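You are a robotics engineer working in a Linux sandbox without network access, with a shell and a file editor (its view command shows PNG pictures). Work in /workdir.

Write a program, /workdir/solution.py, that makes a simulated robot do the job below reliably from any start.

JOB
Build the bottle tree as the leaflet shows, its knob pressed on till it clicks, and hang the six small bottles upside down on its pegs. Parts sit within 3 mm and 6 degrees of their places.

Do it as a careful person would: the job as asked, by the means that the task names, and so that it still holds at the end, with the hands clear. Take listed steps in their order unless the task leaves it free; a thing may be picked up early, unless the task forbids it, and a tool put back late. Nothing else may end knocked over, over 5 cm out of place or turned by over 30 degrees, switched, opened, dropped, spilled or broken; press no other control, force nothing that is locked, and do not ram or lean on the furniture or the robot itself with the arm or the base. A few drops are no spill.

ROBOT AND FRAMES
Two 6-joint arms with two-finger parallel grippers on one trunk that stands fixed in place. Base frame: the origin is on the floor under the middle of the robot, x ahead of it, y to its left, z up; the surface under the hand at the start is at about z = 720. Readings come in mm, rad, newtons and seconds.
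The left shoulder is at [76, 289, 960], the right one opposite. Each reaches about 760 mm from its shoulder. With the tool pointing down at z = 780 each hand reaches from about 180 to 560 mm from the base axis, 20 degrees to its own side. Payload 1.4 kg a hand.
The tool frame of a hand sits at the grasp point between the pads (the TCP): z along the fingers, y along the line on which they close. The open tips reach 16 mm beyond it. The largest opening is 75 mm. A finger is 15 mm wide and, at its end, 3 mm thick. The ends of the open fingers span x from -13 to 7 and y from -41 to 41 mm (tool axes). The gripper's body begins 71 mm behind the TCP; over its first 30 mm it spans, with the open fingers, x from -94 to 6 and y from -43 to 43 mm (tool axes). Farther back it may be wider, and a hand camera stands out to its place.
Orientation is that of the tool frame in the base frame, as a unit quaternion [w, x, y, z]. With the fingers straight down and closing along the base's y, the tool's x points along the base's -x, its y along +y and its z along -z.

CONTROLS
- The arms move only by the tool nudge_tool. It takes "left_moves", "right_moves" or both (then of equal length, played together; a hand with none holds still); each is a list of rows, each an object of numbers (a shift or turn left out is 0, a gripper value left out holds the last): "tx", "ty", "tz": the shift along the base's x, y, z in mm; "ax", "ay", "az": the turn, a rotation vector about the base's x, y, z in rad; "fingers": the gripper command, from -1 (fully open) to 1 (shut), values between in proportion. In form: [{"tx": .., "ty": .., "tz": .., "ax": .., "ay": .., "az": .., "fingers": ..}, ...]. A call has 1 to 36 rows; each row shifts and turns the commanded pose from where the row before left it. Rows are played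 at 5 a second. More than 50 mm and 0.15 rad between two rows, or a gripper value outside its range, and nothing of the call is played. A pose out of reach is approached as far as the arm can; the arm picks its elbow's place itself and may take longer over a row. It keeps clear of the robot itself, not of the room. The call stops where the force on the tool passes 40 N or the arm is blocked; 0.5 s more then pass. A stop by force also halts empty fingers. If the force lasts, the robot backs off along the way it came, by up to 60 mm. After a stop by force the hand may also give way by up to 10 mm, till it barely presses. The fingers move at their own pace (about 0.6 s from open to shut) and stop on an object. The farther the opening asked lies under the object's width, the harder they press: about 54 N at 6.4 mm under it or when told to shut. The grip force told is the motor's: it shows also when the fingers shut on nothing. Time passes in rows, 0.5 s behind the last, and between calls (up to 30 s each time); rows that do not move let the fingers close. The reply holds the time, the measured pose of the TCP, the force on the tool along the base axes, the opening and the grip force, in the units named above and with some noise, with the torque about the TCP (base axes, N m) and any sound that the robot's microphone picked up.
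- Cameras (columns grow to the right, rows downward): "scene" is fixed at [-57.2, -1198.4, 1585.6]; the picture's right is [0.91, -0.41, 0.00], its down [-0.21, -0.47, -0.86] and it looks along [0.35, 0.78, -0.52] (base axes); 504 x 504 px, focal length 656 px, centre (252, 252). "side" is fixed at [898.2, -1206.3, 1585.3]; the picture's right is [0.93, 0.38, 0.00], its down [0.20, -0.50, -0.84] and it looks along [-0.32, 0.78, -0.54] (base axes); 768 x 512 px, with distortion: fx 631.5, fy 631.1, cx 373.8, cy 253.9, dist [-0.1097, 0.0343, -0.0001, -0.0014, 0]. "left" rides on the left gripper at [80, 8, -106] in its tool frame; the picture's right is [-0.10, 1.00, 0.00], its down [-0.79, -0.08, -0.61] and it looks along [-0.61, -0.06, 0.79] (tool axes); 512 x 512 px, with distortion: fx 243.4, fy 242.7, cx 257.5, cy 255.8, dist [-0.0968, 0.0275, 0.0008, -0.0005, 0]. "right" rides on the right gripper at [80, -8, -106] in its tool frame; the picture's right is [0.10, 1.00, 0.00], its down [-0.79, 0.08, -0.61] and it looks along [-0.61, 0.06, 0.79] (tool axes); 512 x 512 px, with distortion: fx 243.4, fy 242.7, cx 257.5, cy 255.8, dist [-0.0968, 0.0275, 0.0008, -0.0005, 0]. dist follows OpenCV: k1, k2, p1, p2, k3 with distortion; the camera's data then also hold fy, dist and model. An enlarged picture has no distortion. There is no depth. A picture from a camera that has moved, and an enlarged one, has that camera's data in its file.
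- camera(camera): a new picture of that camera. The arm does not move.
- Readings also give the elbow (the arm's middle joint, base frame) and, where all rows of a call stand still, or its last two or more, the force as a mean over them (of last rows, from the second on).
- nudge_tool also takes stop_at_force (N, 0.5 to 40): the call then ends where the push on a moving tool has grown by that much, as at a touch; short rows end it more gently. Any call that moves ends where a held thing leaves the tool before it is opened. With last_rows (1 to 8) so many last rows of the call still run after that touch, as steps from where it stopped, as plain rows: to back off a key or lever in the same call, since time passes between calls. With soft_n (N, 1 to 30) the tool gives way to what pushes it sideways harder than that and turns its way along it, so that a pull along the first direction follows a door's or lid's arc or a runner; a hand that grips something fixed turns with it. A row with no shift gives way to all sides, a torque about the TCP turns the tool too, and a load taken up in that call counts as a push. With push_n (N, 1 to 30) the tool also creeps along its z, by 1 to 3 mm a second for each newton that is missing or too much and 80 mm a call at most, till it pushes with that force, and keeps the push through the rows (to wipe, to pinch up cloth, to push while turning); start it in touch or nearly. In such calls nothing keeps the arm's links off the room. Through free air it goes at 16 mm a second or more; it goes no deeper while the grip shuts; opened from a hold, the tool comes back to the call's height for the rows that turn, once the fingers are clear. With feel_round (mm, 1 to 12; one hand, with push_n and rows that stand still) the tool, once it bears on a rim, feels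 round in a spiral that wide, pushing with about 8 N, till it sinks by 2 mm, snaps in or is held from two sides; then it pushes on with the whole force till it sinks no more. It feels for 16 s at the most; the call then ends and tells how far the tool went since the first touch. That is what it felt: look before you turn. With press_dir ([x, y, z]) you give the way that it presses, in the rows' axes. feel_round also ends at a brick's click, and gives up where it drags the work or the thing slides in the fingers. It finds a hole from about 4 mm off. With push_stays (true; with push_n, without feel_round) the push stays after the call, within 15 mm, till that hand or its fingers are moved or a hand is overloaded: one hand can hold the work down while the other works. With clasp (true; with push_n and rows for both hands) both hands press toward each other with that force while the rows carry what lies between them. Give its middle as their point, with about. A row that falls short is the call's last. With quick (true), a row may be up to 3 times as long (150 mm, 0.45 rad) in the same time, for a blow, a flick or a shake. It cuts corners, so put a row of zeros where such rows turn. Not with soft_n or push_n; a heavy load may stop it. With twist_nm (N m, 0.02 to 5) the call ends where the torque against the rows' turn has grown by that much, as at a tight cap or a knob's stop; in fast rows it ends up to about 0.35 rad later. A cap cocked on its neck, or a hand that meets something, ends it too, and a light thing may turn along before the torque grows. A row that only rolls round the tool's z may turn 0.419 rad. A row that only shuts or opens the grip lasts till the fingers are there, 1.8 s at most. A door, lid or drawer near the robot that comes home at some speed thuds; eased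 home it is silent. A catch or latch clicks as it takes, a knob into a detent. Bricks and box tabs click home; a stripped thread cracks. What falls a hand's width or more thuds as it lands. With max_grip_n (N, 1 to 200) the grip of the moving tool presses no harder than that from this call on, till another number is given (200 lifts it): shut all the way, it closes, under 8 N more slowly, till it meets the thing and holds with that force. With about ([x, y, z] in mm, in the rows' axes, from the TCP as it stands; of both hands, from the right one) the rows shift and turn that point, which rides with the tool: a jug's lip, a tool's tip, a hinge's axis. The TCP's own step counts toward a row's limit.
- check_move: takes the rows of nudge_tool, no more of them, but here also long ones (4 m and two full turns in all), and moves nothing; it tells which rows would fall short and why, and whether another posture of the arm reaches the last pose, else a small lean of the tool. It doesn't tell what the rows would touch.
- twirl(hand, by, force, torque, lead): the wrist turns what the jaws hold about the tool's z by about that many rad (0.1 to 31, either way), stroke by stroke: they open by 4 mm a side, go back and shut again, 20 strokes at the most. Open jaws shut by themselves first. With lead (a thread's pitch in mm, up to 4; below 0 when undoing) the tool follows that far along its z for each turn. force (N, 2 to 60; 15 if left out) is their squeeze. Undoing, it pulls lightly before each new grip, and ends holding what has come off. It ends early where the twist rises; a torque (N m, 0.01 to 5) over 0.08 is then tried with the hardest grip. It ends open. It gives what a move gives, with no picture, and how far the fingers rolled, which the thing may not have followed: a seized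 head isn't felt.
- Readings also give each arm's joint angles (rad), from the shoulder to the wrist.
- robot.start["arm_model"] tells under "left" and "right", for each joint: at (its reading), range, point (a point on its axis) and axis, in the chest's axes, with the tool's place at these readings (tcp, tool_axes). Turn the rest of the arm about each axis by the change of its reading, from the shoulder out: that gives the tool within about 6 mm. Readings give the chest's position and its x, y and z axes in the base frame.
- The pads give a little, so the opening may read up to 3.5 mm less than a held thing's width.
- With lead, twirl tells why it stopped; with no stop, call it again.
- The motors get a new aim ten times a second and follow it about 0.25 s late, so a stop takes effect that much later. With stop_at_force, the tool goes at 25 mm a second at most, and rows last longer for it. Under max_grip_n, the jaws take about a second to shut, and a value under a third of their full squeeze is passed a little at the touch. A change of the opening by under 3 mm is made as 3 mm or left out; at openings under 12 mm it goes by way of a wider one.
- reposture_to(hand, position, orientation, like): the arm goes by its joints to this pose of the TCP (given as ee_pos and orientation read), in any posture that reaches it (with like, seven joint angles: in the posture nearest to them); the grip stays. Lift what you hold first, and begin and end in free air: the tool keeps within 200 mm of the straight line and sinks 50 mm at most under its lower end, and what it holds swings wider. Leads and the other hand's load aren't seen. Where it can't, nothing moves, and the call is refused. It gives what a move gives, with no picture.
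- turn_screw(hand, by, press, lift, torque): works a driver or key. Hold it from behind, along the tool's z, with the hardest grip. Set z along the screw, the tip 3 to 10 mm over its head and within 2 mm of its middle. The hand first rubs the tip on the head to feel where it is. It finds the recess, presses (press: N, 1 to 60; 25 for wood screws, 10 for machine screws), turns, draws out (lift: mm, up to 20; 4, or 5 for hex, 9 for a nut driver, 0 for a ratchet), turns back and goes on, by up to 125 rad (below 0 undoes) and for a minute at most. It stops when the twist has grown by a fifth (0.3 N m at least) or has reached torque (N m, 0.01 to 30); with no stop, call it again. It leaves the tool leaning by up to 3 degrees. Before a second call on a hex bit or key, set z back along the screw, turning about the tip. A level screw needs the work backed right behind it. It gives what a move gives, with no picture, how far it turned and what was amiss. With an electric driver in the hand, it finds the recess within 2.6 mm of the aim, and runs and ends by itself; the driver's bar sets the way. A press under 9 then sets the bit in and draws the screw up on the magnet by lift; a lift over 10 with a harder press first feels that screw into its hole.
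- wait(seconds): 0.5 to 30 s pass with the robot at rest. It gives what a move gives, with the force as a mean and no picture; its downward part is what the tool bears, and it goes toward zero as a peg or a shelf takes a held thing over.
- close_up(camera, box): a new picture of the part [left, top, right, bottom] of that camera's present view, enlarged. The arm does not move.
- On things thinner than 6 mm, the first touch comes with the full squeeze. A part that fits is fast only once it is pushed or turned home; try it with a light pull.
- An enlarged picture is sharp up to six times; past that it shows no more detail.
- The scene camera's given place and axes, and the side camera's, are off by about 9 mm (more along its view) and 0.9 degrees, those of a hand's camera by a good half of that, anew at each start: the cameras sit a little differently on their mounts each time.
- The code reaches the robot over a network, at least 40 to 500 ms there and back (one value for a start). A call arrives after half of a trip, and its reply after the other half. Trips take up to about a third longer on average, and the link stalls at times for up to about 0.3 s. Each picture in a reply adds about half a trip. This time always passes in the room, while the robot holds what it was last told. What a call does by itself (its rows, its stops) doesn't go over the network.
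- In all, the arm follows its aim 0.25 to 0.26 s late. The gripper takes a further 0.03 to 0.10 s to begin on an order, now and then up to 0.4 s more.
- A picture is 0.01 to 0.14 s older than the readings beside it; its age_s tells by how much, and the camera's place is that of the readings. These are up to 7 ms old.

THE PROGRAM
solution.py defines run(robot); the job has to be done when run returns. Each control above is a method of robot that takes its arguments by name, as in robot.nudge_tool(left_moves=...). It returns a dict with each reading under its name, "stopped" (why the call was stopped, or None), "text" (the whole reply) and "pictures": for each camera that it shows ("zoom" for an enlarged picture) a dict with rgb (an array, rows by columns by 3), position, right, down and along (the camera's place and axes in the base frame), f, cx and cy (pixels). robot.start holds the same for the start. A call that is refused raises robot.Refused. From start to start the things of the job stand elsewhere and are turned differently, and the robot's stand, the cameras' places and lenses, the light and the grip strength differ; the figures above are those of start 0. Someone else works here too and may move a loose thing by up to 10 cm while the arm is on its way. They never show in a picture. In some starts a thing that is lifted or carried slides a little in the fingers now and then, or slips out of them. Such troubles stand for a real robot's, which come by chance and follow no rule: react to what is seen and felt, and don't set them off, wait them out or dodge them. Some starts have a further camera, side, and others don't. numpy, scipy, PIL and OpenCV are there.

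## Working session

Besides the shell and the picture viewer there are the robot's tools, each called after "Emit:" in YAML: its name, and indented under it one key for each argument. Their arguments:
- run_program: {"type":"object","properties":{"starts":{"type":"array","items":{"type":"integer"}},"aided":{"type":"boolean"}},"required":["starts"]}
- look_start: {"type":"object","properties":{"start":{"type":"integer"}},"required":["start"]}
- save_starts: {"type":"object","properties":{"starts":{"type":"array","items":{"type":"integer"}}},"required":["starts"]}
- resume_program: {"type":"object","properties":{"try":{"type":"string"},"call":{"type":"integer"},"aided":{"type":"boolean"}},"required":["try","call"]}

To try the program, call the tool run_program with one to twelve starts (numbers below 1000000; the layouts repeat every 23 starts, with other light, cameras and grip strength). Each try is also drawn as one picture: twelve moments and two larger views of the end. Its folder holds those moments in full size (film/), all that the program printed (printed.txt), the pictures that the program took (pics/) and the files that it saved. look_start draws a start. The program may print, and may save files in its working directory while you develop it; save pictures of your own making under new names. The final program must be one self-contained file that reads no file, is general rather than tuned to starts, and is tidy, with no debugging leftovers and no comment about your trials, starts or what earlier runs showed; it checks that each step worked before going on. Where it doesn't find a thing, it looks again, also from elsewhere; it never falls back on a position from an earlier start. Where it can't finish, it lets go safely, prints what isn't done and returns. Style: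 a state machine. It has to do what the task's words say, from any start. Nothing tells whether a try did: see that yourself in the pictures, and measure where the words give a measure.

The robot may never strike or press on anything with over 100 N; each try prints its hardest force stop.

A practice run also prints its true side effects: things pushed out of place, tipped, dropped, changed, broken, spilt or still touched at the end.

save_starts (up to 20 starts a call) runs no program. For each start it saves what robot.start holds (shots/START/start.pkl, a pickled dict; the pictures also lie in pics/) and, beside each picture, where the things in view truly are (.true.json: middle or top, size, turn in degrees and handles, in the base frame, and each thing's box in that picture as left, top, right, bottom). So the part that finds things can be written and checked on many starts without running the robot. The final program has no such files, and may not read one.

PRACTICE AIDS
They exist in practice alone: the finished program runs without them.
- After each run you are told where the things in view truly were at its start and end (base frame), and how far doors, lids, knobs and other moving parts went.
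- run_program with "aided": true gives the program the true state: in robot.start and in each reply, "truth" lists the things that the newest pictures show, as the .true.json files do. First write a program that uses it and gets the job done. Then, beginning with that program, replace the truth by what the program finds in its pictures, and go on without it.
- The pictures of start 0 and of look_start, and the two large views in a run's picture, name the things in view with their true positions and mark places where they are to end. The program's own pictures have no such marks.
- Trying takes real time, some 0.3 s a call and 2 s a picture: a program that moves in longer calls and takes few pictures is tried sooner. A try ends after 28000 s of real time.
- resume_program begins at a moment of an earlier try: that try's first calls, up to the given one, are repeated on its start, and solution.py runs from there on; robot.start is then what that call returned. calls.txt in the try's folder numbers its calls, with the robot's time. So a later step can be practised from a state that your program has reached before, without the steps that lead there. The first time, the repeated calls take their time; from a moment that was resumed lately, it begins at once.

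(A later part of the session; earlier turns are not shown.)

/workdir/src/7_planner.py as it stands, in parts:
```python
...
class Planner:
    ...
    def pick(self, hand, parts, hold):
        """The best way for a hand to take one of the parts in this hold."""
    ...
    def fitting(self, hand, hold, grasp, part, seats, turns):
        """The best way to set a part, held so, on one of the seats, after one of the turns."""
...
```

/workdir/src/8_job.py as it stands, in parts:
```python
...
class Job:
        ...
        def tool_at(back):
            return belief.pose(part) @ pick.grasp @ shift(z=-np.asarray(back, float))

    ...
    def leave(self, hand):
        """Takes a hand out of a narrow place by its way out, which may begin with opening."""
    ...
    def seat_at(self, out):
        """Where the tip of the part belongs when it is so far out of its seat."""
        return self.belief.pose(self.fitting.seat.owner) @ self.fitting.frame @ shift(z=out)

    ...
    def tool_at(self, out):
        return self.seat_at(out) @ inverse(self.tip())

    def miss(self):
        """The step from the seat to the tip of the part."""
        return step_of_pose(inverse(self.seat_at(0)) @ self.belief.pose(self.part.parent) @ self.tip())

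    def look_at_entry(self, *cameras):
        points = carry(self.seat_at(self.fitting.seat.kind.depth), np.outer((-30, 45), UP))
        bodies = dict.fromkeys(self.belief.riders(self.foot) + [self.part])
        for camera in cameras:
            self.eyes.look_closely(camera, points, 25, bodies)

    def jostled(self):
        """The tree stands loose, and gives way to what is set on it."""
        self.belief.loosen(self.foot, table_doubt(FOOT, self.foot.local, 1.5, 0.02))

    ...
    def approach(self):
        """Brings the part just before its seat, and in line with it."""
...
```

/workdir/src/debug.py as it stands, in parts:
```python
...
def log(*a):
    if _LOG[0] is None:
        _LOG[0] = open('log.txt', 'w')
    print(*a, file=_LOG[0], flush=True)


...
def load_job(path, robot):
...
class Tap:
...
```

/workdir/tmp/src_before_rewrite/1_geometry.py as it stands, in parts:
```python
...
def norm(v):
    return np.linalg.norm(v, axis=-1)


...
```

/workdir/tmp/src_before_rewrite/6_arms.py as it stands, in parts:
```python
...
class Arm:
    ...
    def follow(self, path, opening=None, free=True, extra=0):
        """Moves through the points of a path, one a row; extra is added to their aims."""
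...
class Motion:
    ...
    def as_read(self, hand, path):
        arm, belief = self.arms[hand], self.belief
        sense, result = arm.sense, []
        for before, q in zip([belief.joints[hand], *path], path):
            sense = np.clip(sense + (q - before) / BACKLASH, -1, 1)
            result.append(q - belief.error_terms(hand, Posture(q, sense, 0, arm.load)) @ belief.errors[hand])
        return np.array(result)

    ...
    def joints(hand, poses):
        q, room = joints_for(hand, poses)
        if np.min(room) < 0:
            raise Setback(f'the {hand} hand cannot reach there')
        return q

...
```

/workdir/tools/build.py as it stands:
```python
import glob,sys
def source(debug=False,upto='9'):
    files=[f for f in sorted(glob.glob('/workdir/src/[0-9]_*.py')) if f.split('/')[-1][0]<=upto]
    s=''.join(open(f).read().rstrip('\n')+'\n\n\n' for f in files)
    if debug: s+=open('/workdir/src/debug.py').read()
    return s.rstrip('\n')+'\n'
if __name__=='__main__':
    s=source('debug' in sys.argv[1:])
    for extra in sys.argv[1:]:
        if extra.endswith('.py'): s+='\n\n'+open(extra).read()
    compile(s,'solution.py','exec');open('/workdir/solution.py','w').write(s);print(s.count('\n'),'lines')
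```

View /workdir/tmp/m1.png

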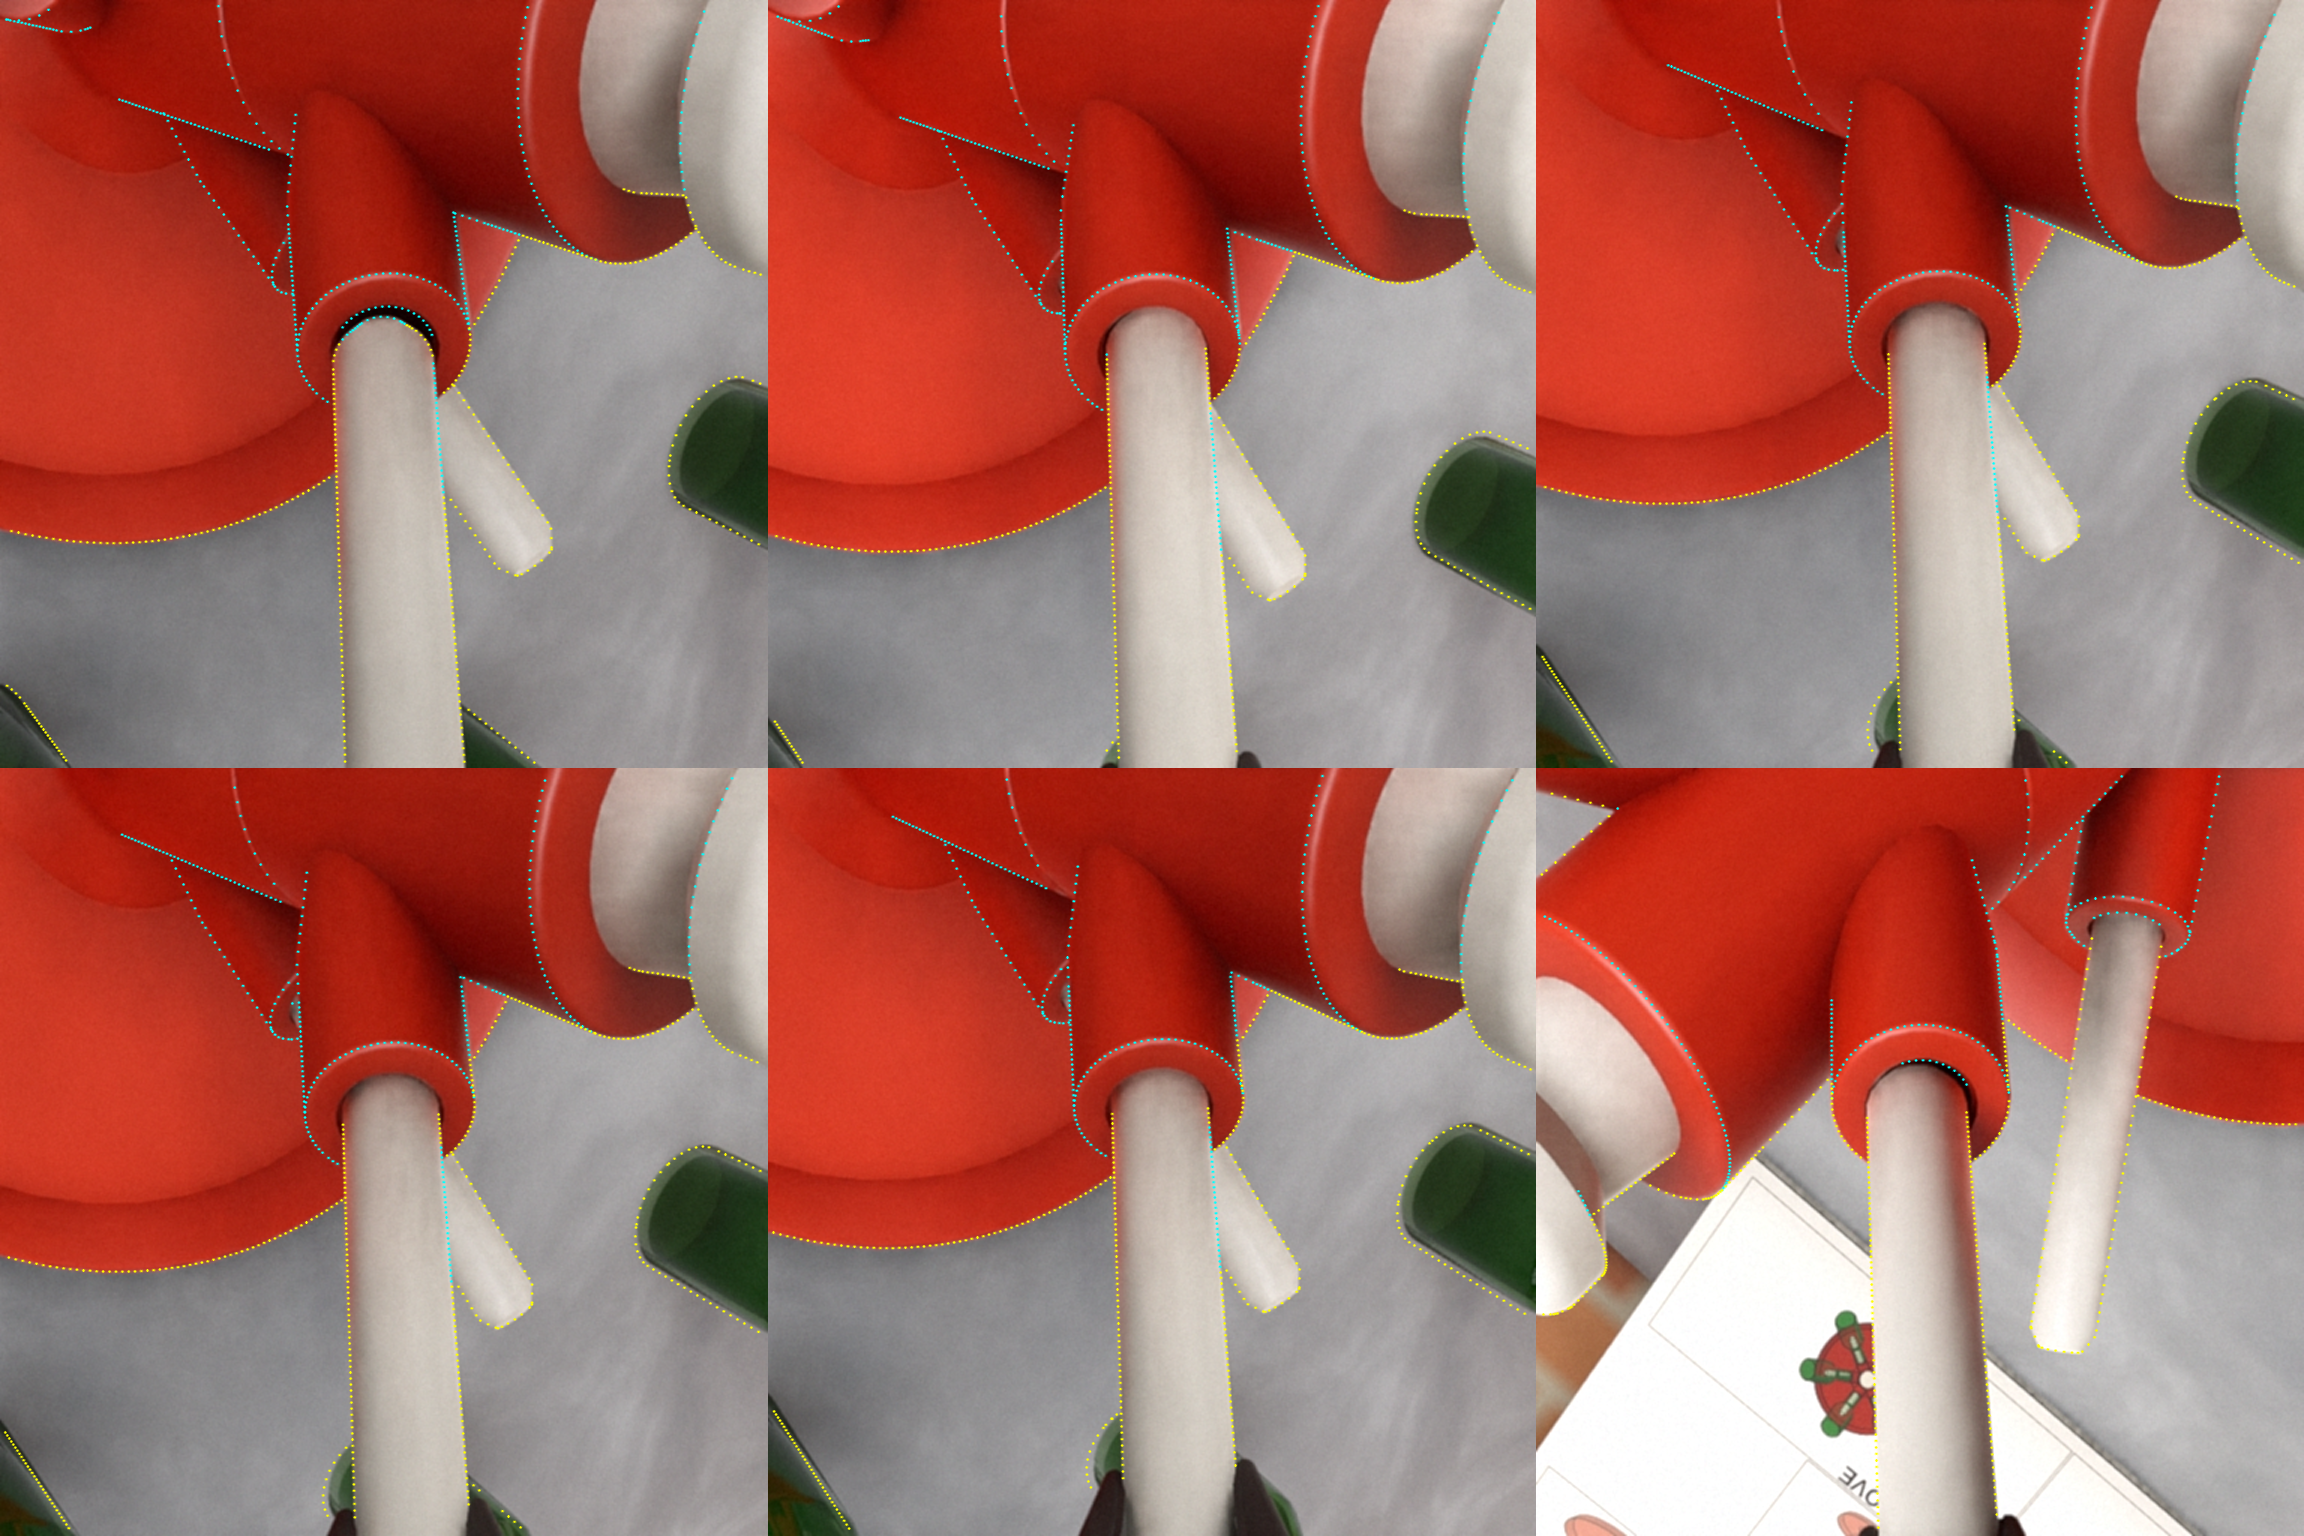

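```bash
cd /workdir && mkdir -p exp && cat > exp/e1.py <<'EOF'
RESUME = ('013_start6', 191)


def run(robot):
    tap = Tap(robot, RESUME[1])
    job = load_job(f'/workdir/runs/{RESUME[0]}/snap/{RESUME[1]:03d}.pkl', tap)
    try:
        for trial in range(4):
            log('== approach @%d x x left trial%d' % (tap.n, trial))
            job.approach()
            hand, kind, motion = job.pick.hand, job.fitting.seat.kind, job.motion
            arm = job.arms[hand]
            log('== enter')
            step = (3, 3, 2, 5)[trial]
            out = job.miss()[2]
            for _ in range(22):
                out = max(job.miss()[2] - step, -2)
                q = motion.as_read(hand, [motion.joints(hand, job.tool_at(out))])
                arm.follow(q, free=False)
                m = job.miss()
                S = job.seat_at(0)
                log('    want %.1f F in seat' % out, S[:3, :3].T @ job.arms.reply[hand + '_wrist_force'], 'dq', (arm.q - q[0]) * 1000)
                if m[2] < 0.5 or norm(m[:2]) > 6:
                    break
            job.jostled()
            job.look_at_entry(hand)
            job.miss()
            job.leave(hand)
    except Exception:
        log(traceback.format_exc())
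        print('ERROR', traceback.format_exc()[-400:])
    finally:
        pickle.dump(tap.replies, open('replies.pkl', 'wb'))
EOF
python tools/build.py debug exp/e1.py
```

```text
2418 lines
```

Emit:
resume_program:
  try: "013_start6"
  call: 191
  aided: true

```text
start 6: the program ran to its end; ended at 416 s after 138 calls; force stops 0; side effects: bt peg3 is still touched; picture: runs/014_start6/film.png
truly, at the start (base frame, mm): bottle tree foot middle [501.0, 58.0, 785.0], turned 87.0 degrees; upper tier middle [581.0, 341.0, 768.0], turned -8.0 degrees; draining peg middle [399.0, 347.0, 785.0], turned -71.0 degrees; small sauce bottle middle [497.0, -144.0, 800.0], turned -127.0 degrees; draining peg middle [447.0, 363.0, 785.0], turned -71.0 degrees; small sauce bottle middle [510.0, -298.0, 800.0], turned -24.0 degrees; draining peg middle [415.0, 300.0, 785.0], turned -71.0 degrees; small sauce bottle middle [691.0, -73.0, 800.0], turned 151.0 degrees; draining peg middle [463.0, 316.0, 785.0], turned -71.0 degrees; small sauce bottle middle [522.0, -405.0, 800.0], turned 79.0 degrees; draining peg middle [431.0, 252.0, 785.0], turned -71.0 degrees; small sauce bottle middle [420.0, -413.0, 800.0], turned -111.0 degrees; draining peg middle [479.0, 268.0, 785.0], turned -71.0 degrees; small sauce bottle middle [684.0, -288.0, 800.0], turned 50.0 degrees; top knob middle [494.0, 512.0, 738.0], turned -105.0 degrees; peg holder middle [439.0, 308.0, 740.0], turned -71.0 degrees
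truly, at the end (base frame, mm): bottle tree foot middle [494.0, 62.0, 785.0], turned 144.0 degrees; upper tier middle [490.0, 72.0, 878.0], turned 25.0 degrees; draining peg middle [400.0, 347.0, 785.0], turned -71.0 degrees; small sauce bottle middle [497.0, -144.0, 800.0], turned -127.0 degrees; draining peg middle [447.0, 363.0, 785.0], turned -71.0 degrees; small sauce bottle middle [510.0, -298.0, 800.0], turned -24.0 degrees; draining peg middle [534.0, 116.0, 817.0], turned -90.0 degrees; small sauce bottle middle [691.0, -73.0, 800.0], turned 151.0 degrees; draining peg middle [449.0, 153.0, 966.0], turned -84.0 degrees; small sauce bottle middle [522.0, -405.0, 800.0], turned 79.0 degrees; draining peg middle [427.0, 69.0, 817.0], turned -7.0 degrees; small sauce bottle middle [420.0, -413.0, 800.0], turned -111.0 degrees; draining peg middle [521.0, 0.0, 817.0], turned -103.0 degrees; small sauce bottle middle [684.0, -288.0, 800.0], turned 50.0 degrees; top knob middle [494.0, 62.0, 933.0], turned -110.0 degrees; peg holder middle [440.0, 308.0, 740.0], turned -71.0 degrees
```

```bash
cd /workdir; ls; ls runs; wc -l src/*.py; cat exp/e1.py
```

```text
dev
exp
pics
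runs
shots
solution.py
src
start0
tmp
tools
003_start0
004_start11
005_start11
006_start4
007_start0
008_start16
009_start46
009_start47
009_start48
009_start49
009_start50
009_start51
009_start52
009_start53
009_start54
009_start55
009_start56
009_start57
010_start47
010_start48
010_start54
011_start47
011_start54
012_start0
012_start16
012_start4
012_start6
013_start0
013_start101
013_start103
013_start6
014_start6
   175 src/1_geometry.py
   255 src/2_shapes.py
   152 src/3_belief.py
   259 src/4_vision.py
   207 src/5_eyes.py
   230 src/6_arms.py
   407 src/7_planner.py
   470 src/8_job.py
   214 src/debug.py
  2369 total
RESUME = ('013_start6', 191)


def run(robot):
    tap = Tap(robot, RESUME[1])
    job = load_job(f'/workdir/runs/{RESUME[0]}/snap/{RESUME[1]:03d}.pkl', tap)
    try:
        for trial in range(4):
            log('== approach @%d x x left trial%d' % (tap.n, trial))
            job.approach()
            hand, kind, motion = job.pick.hand, job.fitting.seat.kind, job.motion
            arm = job.arms[hand]
            log('== enter')
            step = (3, 3, 2, 5)[trial]
            out = job.miss()[2]
            for _ in range(22):
                out = max(job.miss()[2] - step, -2)
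                q = motion.as_read(hand, [motion.joints(hand, job.tool_at(out))])
                arm.follow(q, free=False)
                m = job.miss()
                S = job.seat_at(0)
                log('    want %.1f F in seat' % out, S[:3, :3].T @ job.arms.reply[hand + '_wrist_force'], 'dq', (arm.q - q[0]) * 1000)
                if m[2] < 0.5 or norm(m[:2]) > 6:
                    break
            job.jostled()
            job.look_at_entry(hand)
            job.miss()
            job.leave(hand)
    except Exception:
        log(traceback.format_exc())
        print('ERROR', traceback.format_exc()[-400:])
    finally:
        pickle.dump(tap.replies, open('replies.pkl', 'wb'))
```

```bash
cd /workdir; cat runs/014_start6/log.txt | cut -c1-220 | head -120
```

```text
== approach @191 x x left trial0
  #192 t270 nudge l11 p[460.3 167.  990.7] F[4.8 0.4 1.3] w13.8 g57.0
  #193 look left f243 foot0:q0.93e(4,0,-0) tier0:q0.88 bott1:q0.97 knob0:q0.92 peg2:q0.94d2e(4,1,-1) peg3:q0.90
  miss [ 1.7 -3.4 59.9 -1.1 -1.2 -0.1] sd [0.4 0.6 0.4]
  #194 t273 nudge l7 p[464.8 153.2 973.7] F[-0.7  1.1  2.8] w13.8 g57.5
  #195 look right f1343 foot0:q0.99e(4,0,-0) tier0:q0.84 knob0:q0.22 peg1:q0.97s11 peg2:q0.90e(4,1,1)
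  #196 look scene f2745 foot0:q0.91e(4,0,-0) tier0:q0.63 knob0:q0.89 peg3:q0.65
  #197 look side f3746 foot0:q0.91e(4,0,-0) tier0:q0.87 knob0:q0.89 peg0:q0.97s23 peg1:q0.94s18 peg3:q1.00 peg2:q0.92e(4,1,1)
  #198 look left f744 foot0:q0.94e(4,0,-0) tier0:q0.83s15 knob0:q0.93 peg3:q0.92s11 peg2:q0.95e(4,1,0)
  #199 t276 nudge l2 p[466.1 152.2 970.1] F[0.8 1.5 2.8] w13.8 g57.1
  #200 t278 nudge l2 p[465.9 151.7 969.8] F[-0.9  1.5 -1. ] w13.8 g57.3
  #201 t279 nudge l2 p[465.  150.2 969.3] F[ 0.8 -0.1  0.4] w13.8 g57.2
  trim [-1.8 -1.3  6.4  0.   0.3 -0.6] -> [-0.4  0.5  1.   0.4 -0.3 -2.1]
  #202 look left f740 foot0:q0.92e(4,0,-0) tier0:q0.80s9 knob0:q0.90 peg3:q0.91 peg2:q0.95e(4,1,0)
  miss [ 0.5  1.  33.2  0.4 -0.5 -2.4] sd [0.2 0.3 0.2]
== enter
  #203 t281 nudge l2 p[465.8 148.3 967.1] F[0.2 1.3 2.2] w13.8 g56.9
  miss [-1.3 -0.1 29.9 -0.   0.1 -0.4] sd [0.5 0.5 0.3]
    want 30.2 F in seat [-0.3 -0.8  2.4] dq [-1.3  0.3  0.9 -5.5 -3.1  3.7]
  #204 t282 nudge l2 p[466.6 146.9 965. ] F[-0.3  1.8  2.3] w13.8 g57.1
  miss [-1.4 -0.6 27.2 -0.3  0.2 -0.1] sd [0.5 0.5 0.4]
    want 26.9 F in seat [ 0.1 -0.4  2.9] dq [-1.  -2.5  3.6 -7.7  0.  -2.7]
  #205 t283 nudge l2 p[468.8 146.  963.4] F[-5.6  2.1 -0.7] w13.8 g57.1
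  miss [-0.8 -2.1 24.7 -0.3  0.  -0.1] sd [0.6 0.6 0.4]
    want 24.2 F in seat [2.5 5.1 2. ] dq [-0.2  1.7 -4.5 -2.3  2.4  1.6]
  #206 t284 nudge l2 p[468.2 145.6 961.4] F[-0.5  1.4  4.6] w13.8 g56.2
  miss [-0.3 -1.6 23.2 -0.4  0.1 -0.2] sd [0.6 0.6 0.4]
    want 21.7 F in seat [-1.6 -0.5  4.5] dq [ 2.6 -4.6  4.4 -8.2 -0.6  2.3]
  #207 t285 nudge l2 p[468.6 145.4 961.6] F[-7.3  2.4 -0.6] w13.8 g56.9
  miss [-0.3 -1.9 23.1 -0.3 -0.1  0.1] sd [0.7 0.7 0.5]
    want 20.2 F in seat [2.8 6.7 2.7] dq [ 3.1 -5.4 -4.3  6.7  2.2  1. ]
  #208 t286 nudge l2 p[468.7 144.7 961.8] F[-1.1  3.7  4.6] w13.8 g56.3
  miss [-0.9 -2.1 22.9 -0.3  0.1  0.2] sd [0.7 0.7 0.5]
    want 20.1 F in seat [ 0.3 -0.4  6. ] dq [ 3.1 -4.4 -6.2  8.2  0.8 -2.9]
  #209 t287 nudge l2 p[469.  144.8 961.6] F[-2.2  2.9  5. ] w13.8 g57.2
  miss [-0.7 -2.6 22.7 -0.5  0.1 -0.1] sd [0.7 0.7 0.5]
    want 19.9 F in seat [-0.5  0.8  6.1] dq [ 3.7 -5.5 -1.6 -1.1  1.   2.7]
  #210 t288 nudge l2 p[468.7 144.6 961.5] F[-0.7  2.6  2.9] w13.8 g56.9
  miss [-1.  -2.1 22.5 -0.4  0.  -0.2] sd [0.7 0.7 0.5]
    want 19.7 F in seat [ 0.4 -0.3  3.9] dq [ 2.4 -6.6 -2.4  2.4  3.9  3. ]
  #211 t290 nudge l2 p[469.  144.6 961.7] F[-1.2  3.4  4.7] w13.8 g57.5
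  miss [-1.2 -2.2 22.4 -0.5  0.1 -0.1] sd [0.7 0.7 0.5]
    want 19.5 F in seat [ 0.  -0.2  5.9] dq [ 3.2 -7.  -1.7  0.3  1.7 -1.1]
  #212 t291 nudge l2 p[469.1 144.6 961.7] F[-1.  4.  5.] w13.8 g56.8
  miss [-1.2 -2.3 22.4 -0.5  0.1 -0.1] sd [0.7 0.7 0.5]
    want 19.4 F in seat [ 0.3 -0.6  6.4] dq [ 3.4 -6.9 -2.1  0.8  1.6  0.6]
  #213 t292 nudge l2 p[469.2 144.6 961.7] F[-0.8  1.9  4. ] w13.8 g57.1
  miss [-1.6 -2.4 22.4 -0.5  0.2 -0. ] sd [0.7 0.7 0.5]
    want 19.4 F in seat [-0.8 -0.2  4.4] dq [ 4.  -6.6 -1.4 -1.   0.5 -1.7]
  #214 t293 nudge l2 p[468.7 144.7 961.1] F[-0.5  2.2  3.8] w13.8 g56.4
  miss [-0.9 -1.9 22.  -0.4  0.1 -0.2] sd [0.7 0.7 0.5]
    want 19.4 F in seat [-0.5 -0.5  4.4] dq [ 4.  -7.2  0.4 -1.6  0.1  3.4]
  #215 t294 nudge l2 p[469.1 144.8 961.5] F[-5.1  3.   1. ] w13.8 g56.9
  miss [-1.3 -2.3 22.3 -0.5  0.1 -0.1] sd [0.7 0.7 0.5]
    want 19.0 F in seat [2.1 4.2 3.7] dq [ 4.8 -7.4 -2.   1.4  0.7  1.1]
  #216 t295 nudge l2 p[468.9 144.7 961.3] F[-1.2  1.4  3.9] w13.8 g57.8
  miss [-1.1 -2.  22.2 -0.5  0.1 -0. ] sd [0.7 0.7 0.5]
    want 19.3 F in seat [-1.1  0.3  4.2] dq [ 3.5 -7.6  0.1 -1.3  3.3 -2.7]
  #217 t296 nudge l2 p[468.9 144.8 961.3] F[-1.9  1.9  2.5] w13.8 g57.1
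  miss [-1.1 -2.  22.2 -0.5  0.1 -0.1] sd [0.7 0.7 0.5]
    want 19.2 F in seat [0.2 1.1 3.5] dq [ 4.5 -7.6 -0.6 -0.1 -1.1  2. ]
  #218 t297 nudge l2 p[468.8 144.6 961.2] F[0.1 1.8 4.9] w13.8 g57.3
  miss [-1.4 -1.9 22.  -0.4  0.2 -0.2] sd [0.7 0.7 0.5]
    want 19.2 F in seat [-1.5 -1.2  4.9] dq [ 4.9 -7.4  0.5 -2.3 -2.3  1.3]
  #219 t298 nudge l2 p[469.2 145.2 961.2] F[-5.8  2.8  0.8] w13.8 g56.8
  miss [-0.8 -2.4 22.2 -0.6  0.1 -0. ] sd [0.7 0.7 0.5]
    want 19.0 F in seat [2.2 4.9 3.6] dq [ 4.3 -8.4  0.3 -1.2  4.6 -2.2]
  #220 t300 nudge l2 p[468.9 144.7 961.4] F[-5.2  2.1 -1. ] w13.8 g57.0
  miss [-1.  -2.4 22.3 -0.5  0.1 -0.1] sd [0.7 0.7 0.5]
    want 19.2 F in seat [2.6 4.8 1.7] dq [ 4.1 -7.6 -0.9 -0.4 -0.1  1.5]
  #221 t301 nudge l2 p[468.7 144.5 961.4] F[0.2 2.3 3. ] w13.8 g57.8
  miss [-0.9 -2.3 22.3 -0.5  0.1 -0.1] sd [0.7 0.7 0.5]
    want 19.3 F in seat [ 0.  -1.1  3.6] dq [ 3.2 -8.  -0.1 -1.3  2.4 -0.2]
  #222 t302 nudge l2 p[468.8 144.6 961.4] F[-2.3  2.7  2.4] w13.8 g57.0
  miss [-1.  -2.3 22.3 -0.5  0.1 -0.1] sd [0.7 0.7 0.5]
    want 19.3 F in seat [0.9 1.3 4. ] dq [ 3.6 -7.7 -0.5 -1.2  2.1  0.2]
  #223 t303 nudge l2 p[468.7 144.6 961.3] F[-0.8  2.4  4.5] w13.8 g56.4
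  miss [-1.  -2.2 22.2 -0.5  0.1 -0. ] sd [0.8 0.8 0.5]
    want 19.3 F in seat [-0.7 -0.4  5.1] dq [ 2.5 -8.2 -0.4 -0.1  5.5 -1.5]
  #224 t304 nudge l2 p[469.  144.6 961.5] F[-1.   1.8  3.7] w13.8 g56.8
  miss [-1.  -2.5 22.3 -0.5  0.  -0.3] sd [0.8 0.8 0.5]
    want 19.2 F in seat [-0.7  0.   4.2] dq [ 3.  -7.7 -1.2 -1.4  1.7  5. ]
  #225 look left f690 foot0:q0.90e(4,-1,-0) tier0:q0.79s10 knob0:q0.84 peg3:q0.91s35d2 peg2:q0.87s25e(4,-0,0)
  miss [-0.1 -2.5 22.9 -0.9  0.   0. ] sd [0.2 0.5 0.3]
  #226 t306 nudge l5 p[459.1 166.  991.3] F[-0.7 -0.8 -3.9] w13.8 g56.9
== approach @226 x x left trial1
  #227 t308 nudge l4 p[458.4 165.7 986.7] F[-5.6  0.2 -3. ] w13.8 g56.7
  #228 look left f243 foot0:q0.78d10e(5,0,0) tier0:q0.87s13d10 bott1:q0.93 knob0:q0.94d10 peg2:q0.90s19e(5,1,0) peg3:q0.93d11
  miss [-5.9 -0.4 50.5  0.8 -0.  -0.1] sd [0.3 0.5 0.4]
  #229 t310 nudge l5 p[459.2 161.2 973.4] F[0.2 2.3 3.3] w13.8 g57.5
  #230 look right f1337 foot0:q0.97e(5,0,-0) tier0:q0.88 knob0:q0.34 peg1:q1.00s13 peg2:q0.78e(4,1,-0)
  #231 look scene f2745 foot0:q0.87e(5,0,-0) tier0:q0.84 knob0:q0.95 peg3:q0.15
  #232 look side f3746 foot0:q0.93e(5,0,-0) tier0:q0.87 knob0:q0.90 peg0:q1.00 peg1:q1.00s22 peg3:q1.00s35 peg2:q0.94e(4,-0,1)
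  #233 look left f744 foot0:q0.95e(5,0,0) tier0:q0.77s12 knob0:q0.89 peg3:q0.84s24 peg2:q0.83s22e(4,0,0)
  #234 t314 nudge l2 p[459.4 159.3 974.4] F[ 5.  -0.4  0.8] w13.8 g57.1
  #235 t315 nudge l2 p[459.6 157.7 967.8] F[-2.9  0.   0.1] w13.8 g56.8
  trim [-0.5 -2.3  6.7  0.2  0.2 -0.6] -> [ 0.4  0.3 -0.2  1.  -0.2 -1. ]
  #236 look left f731 foot0:q0.92e(5,0,0) tier0:q0.74 knob0:q0.92 peg3:q0.87s19 peg2:q0.80s22e(5,1,0)
  miss [ 0.7  0.8 31.4  1.  -0.2 -1. ] sd [0.2 0.3 0.2]
== enter
  #237 t316 nudge l2 p[458.9 155.1 966.4] F[ 7.2 -0.1 -0.1] w13.8 g57.4
  miss [-0.5  0.8 28.4  0.3  0.2 -0.1] sd [0.5 0.5 0.3]
    want 28.4 F in seat [-0.5 -6.9 -1.9] dq [ 2.1  0.8 -1.1  1.7 -7.5  2.2]
  #238 t318 nudge l2 p[459.4 153.3 963.1] F[0.6 1.2 2.5] w13.8 g57.2
  miss [-0.7  0.3 25.5 -0.2  0.2  0.1] sd [0.6 0.6 0.4]
    want 25.4 F in seat [-0.6 -1.2  2.5] dq [-0.8 -3.9  7.1 -8.   0.5 -4.6]
  #239 t319 nudge l2 p[461.6 152.  962.1] F[-6.1  3.4 -0.2] w13.8 g56.7
  miss [-1.1 -1.8 23.3 -0.5  0.1 -0.2] sd [0.6 0.6 0.4]
    want 22.5 F in seat [3.3 5.2 3.3] dq [-1.4 -3.4  3.8 -9.   4.6  1.1]
  #240 t320 nudge l2 p[461.7 151.3 962.1] F[-7.7  3.6 -0.3] w13.8 g57.1
  miss [-1.1 -1.9 23.  -0.3  0.  -0.1] sd [0.6 0.6 0.4]
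    want 20.3 F in seat [3.6 6.8 3.7] dq [ 2.  -4.9 -5.   6.1 -0.7  1.1]
  #241 t321 nudge l2 p[461.7 151.2 961.9] F[-1.9  2.9  5. ] w13.8 g56.8
  miss [-1.2 -1.7 22.8 -0.3  0.  -0.1] sd [0.6 0.6 0.4]
    want 20.0 F in seat [-0.5  0.5  6. ] dq [ 2.  -5.7 -5.2  6.8  2.3  0.1]
  #242 t322 nudge l2 p[461.9 151.2 961.9] F[-0.9  2.8  4. ] w13.8 g56.6
  miss [-1.2 -1.8 22.7 -0.3  0.  -0.1] sd [0.6 0.6 0.4]
    want 19.8 F in seat [-0.1 -0.3  5. ] dq [ 2.5 -5.9 -5.1  6.   0.8  1.3]
  #243 t324 nudge l2 p[462.1 151.1 962. ] F[-1.   2.6  4.5] w13.8 g57.2
  miss [-1.5 -1.8 22.5 -0.4  0.1 -0. ] sd [0.6 0.6 0.4]
```

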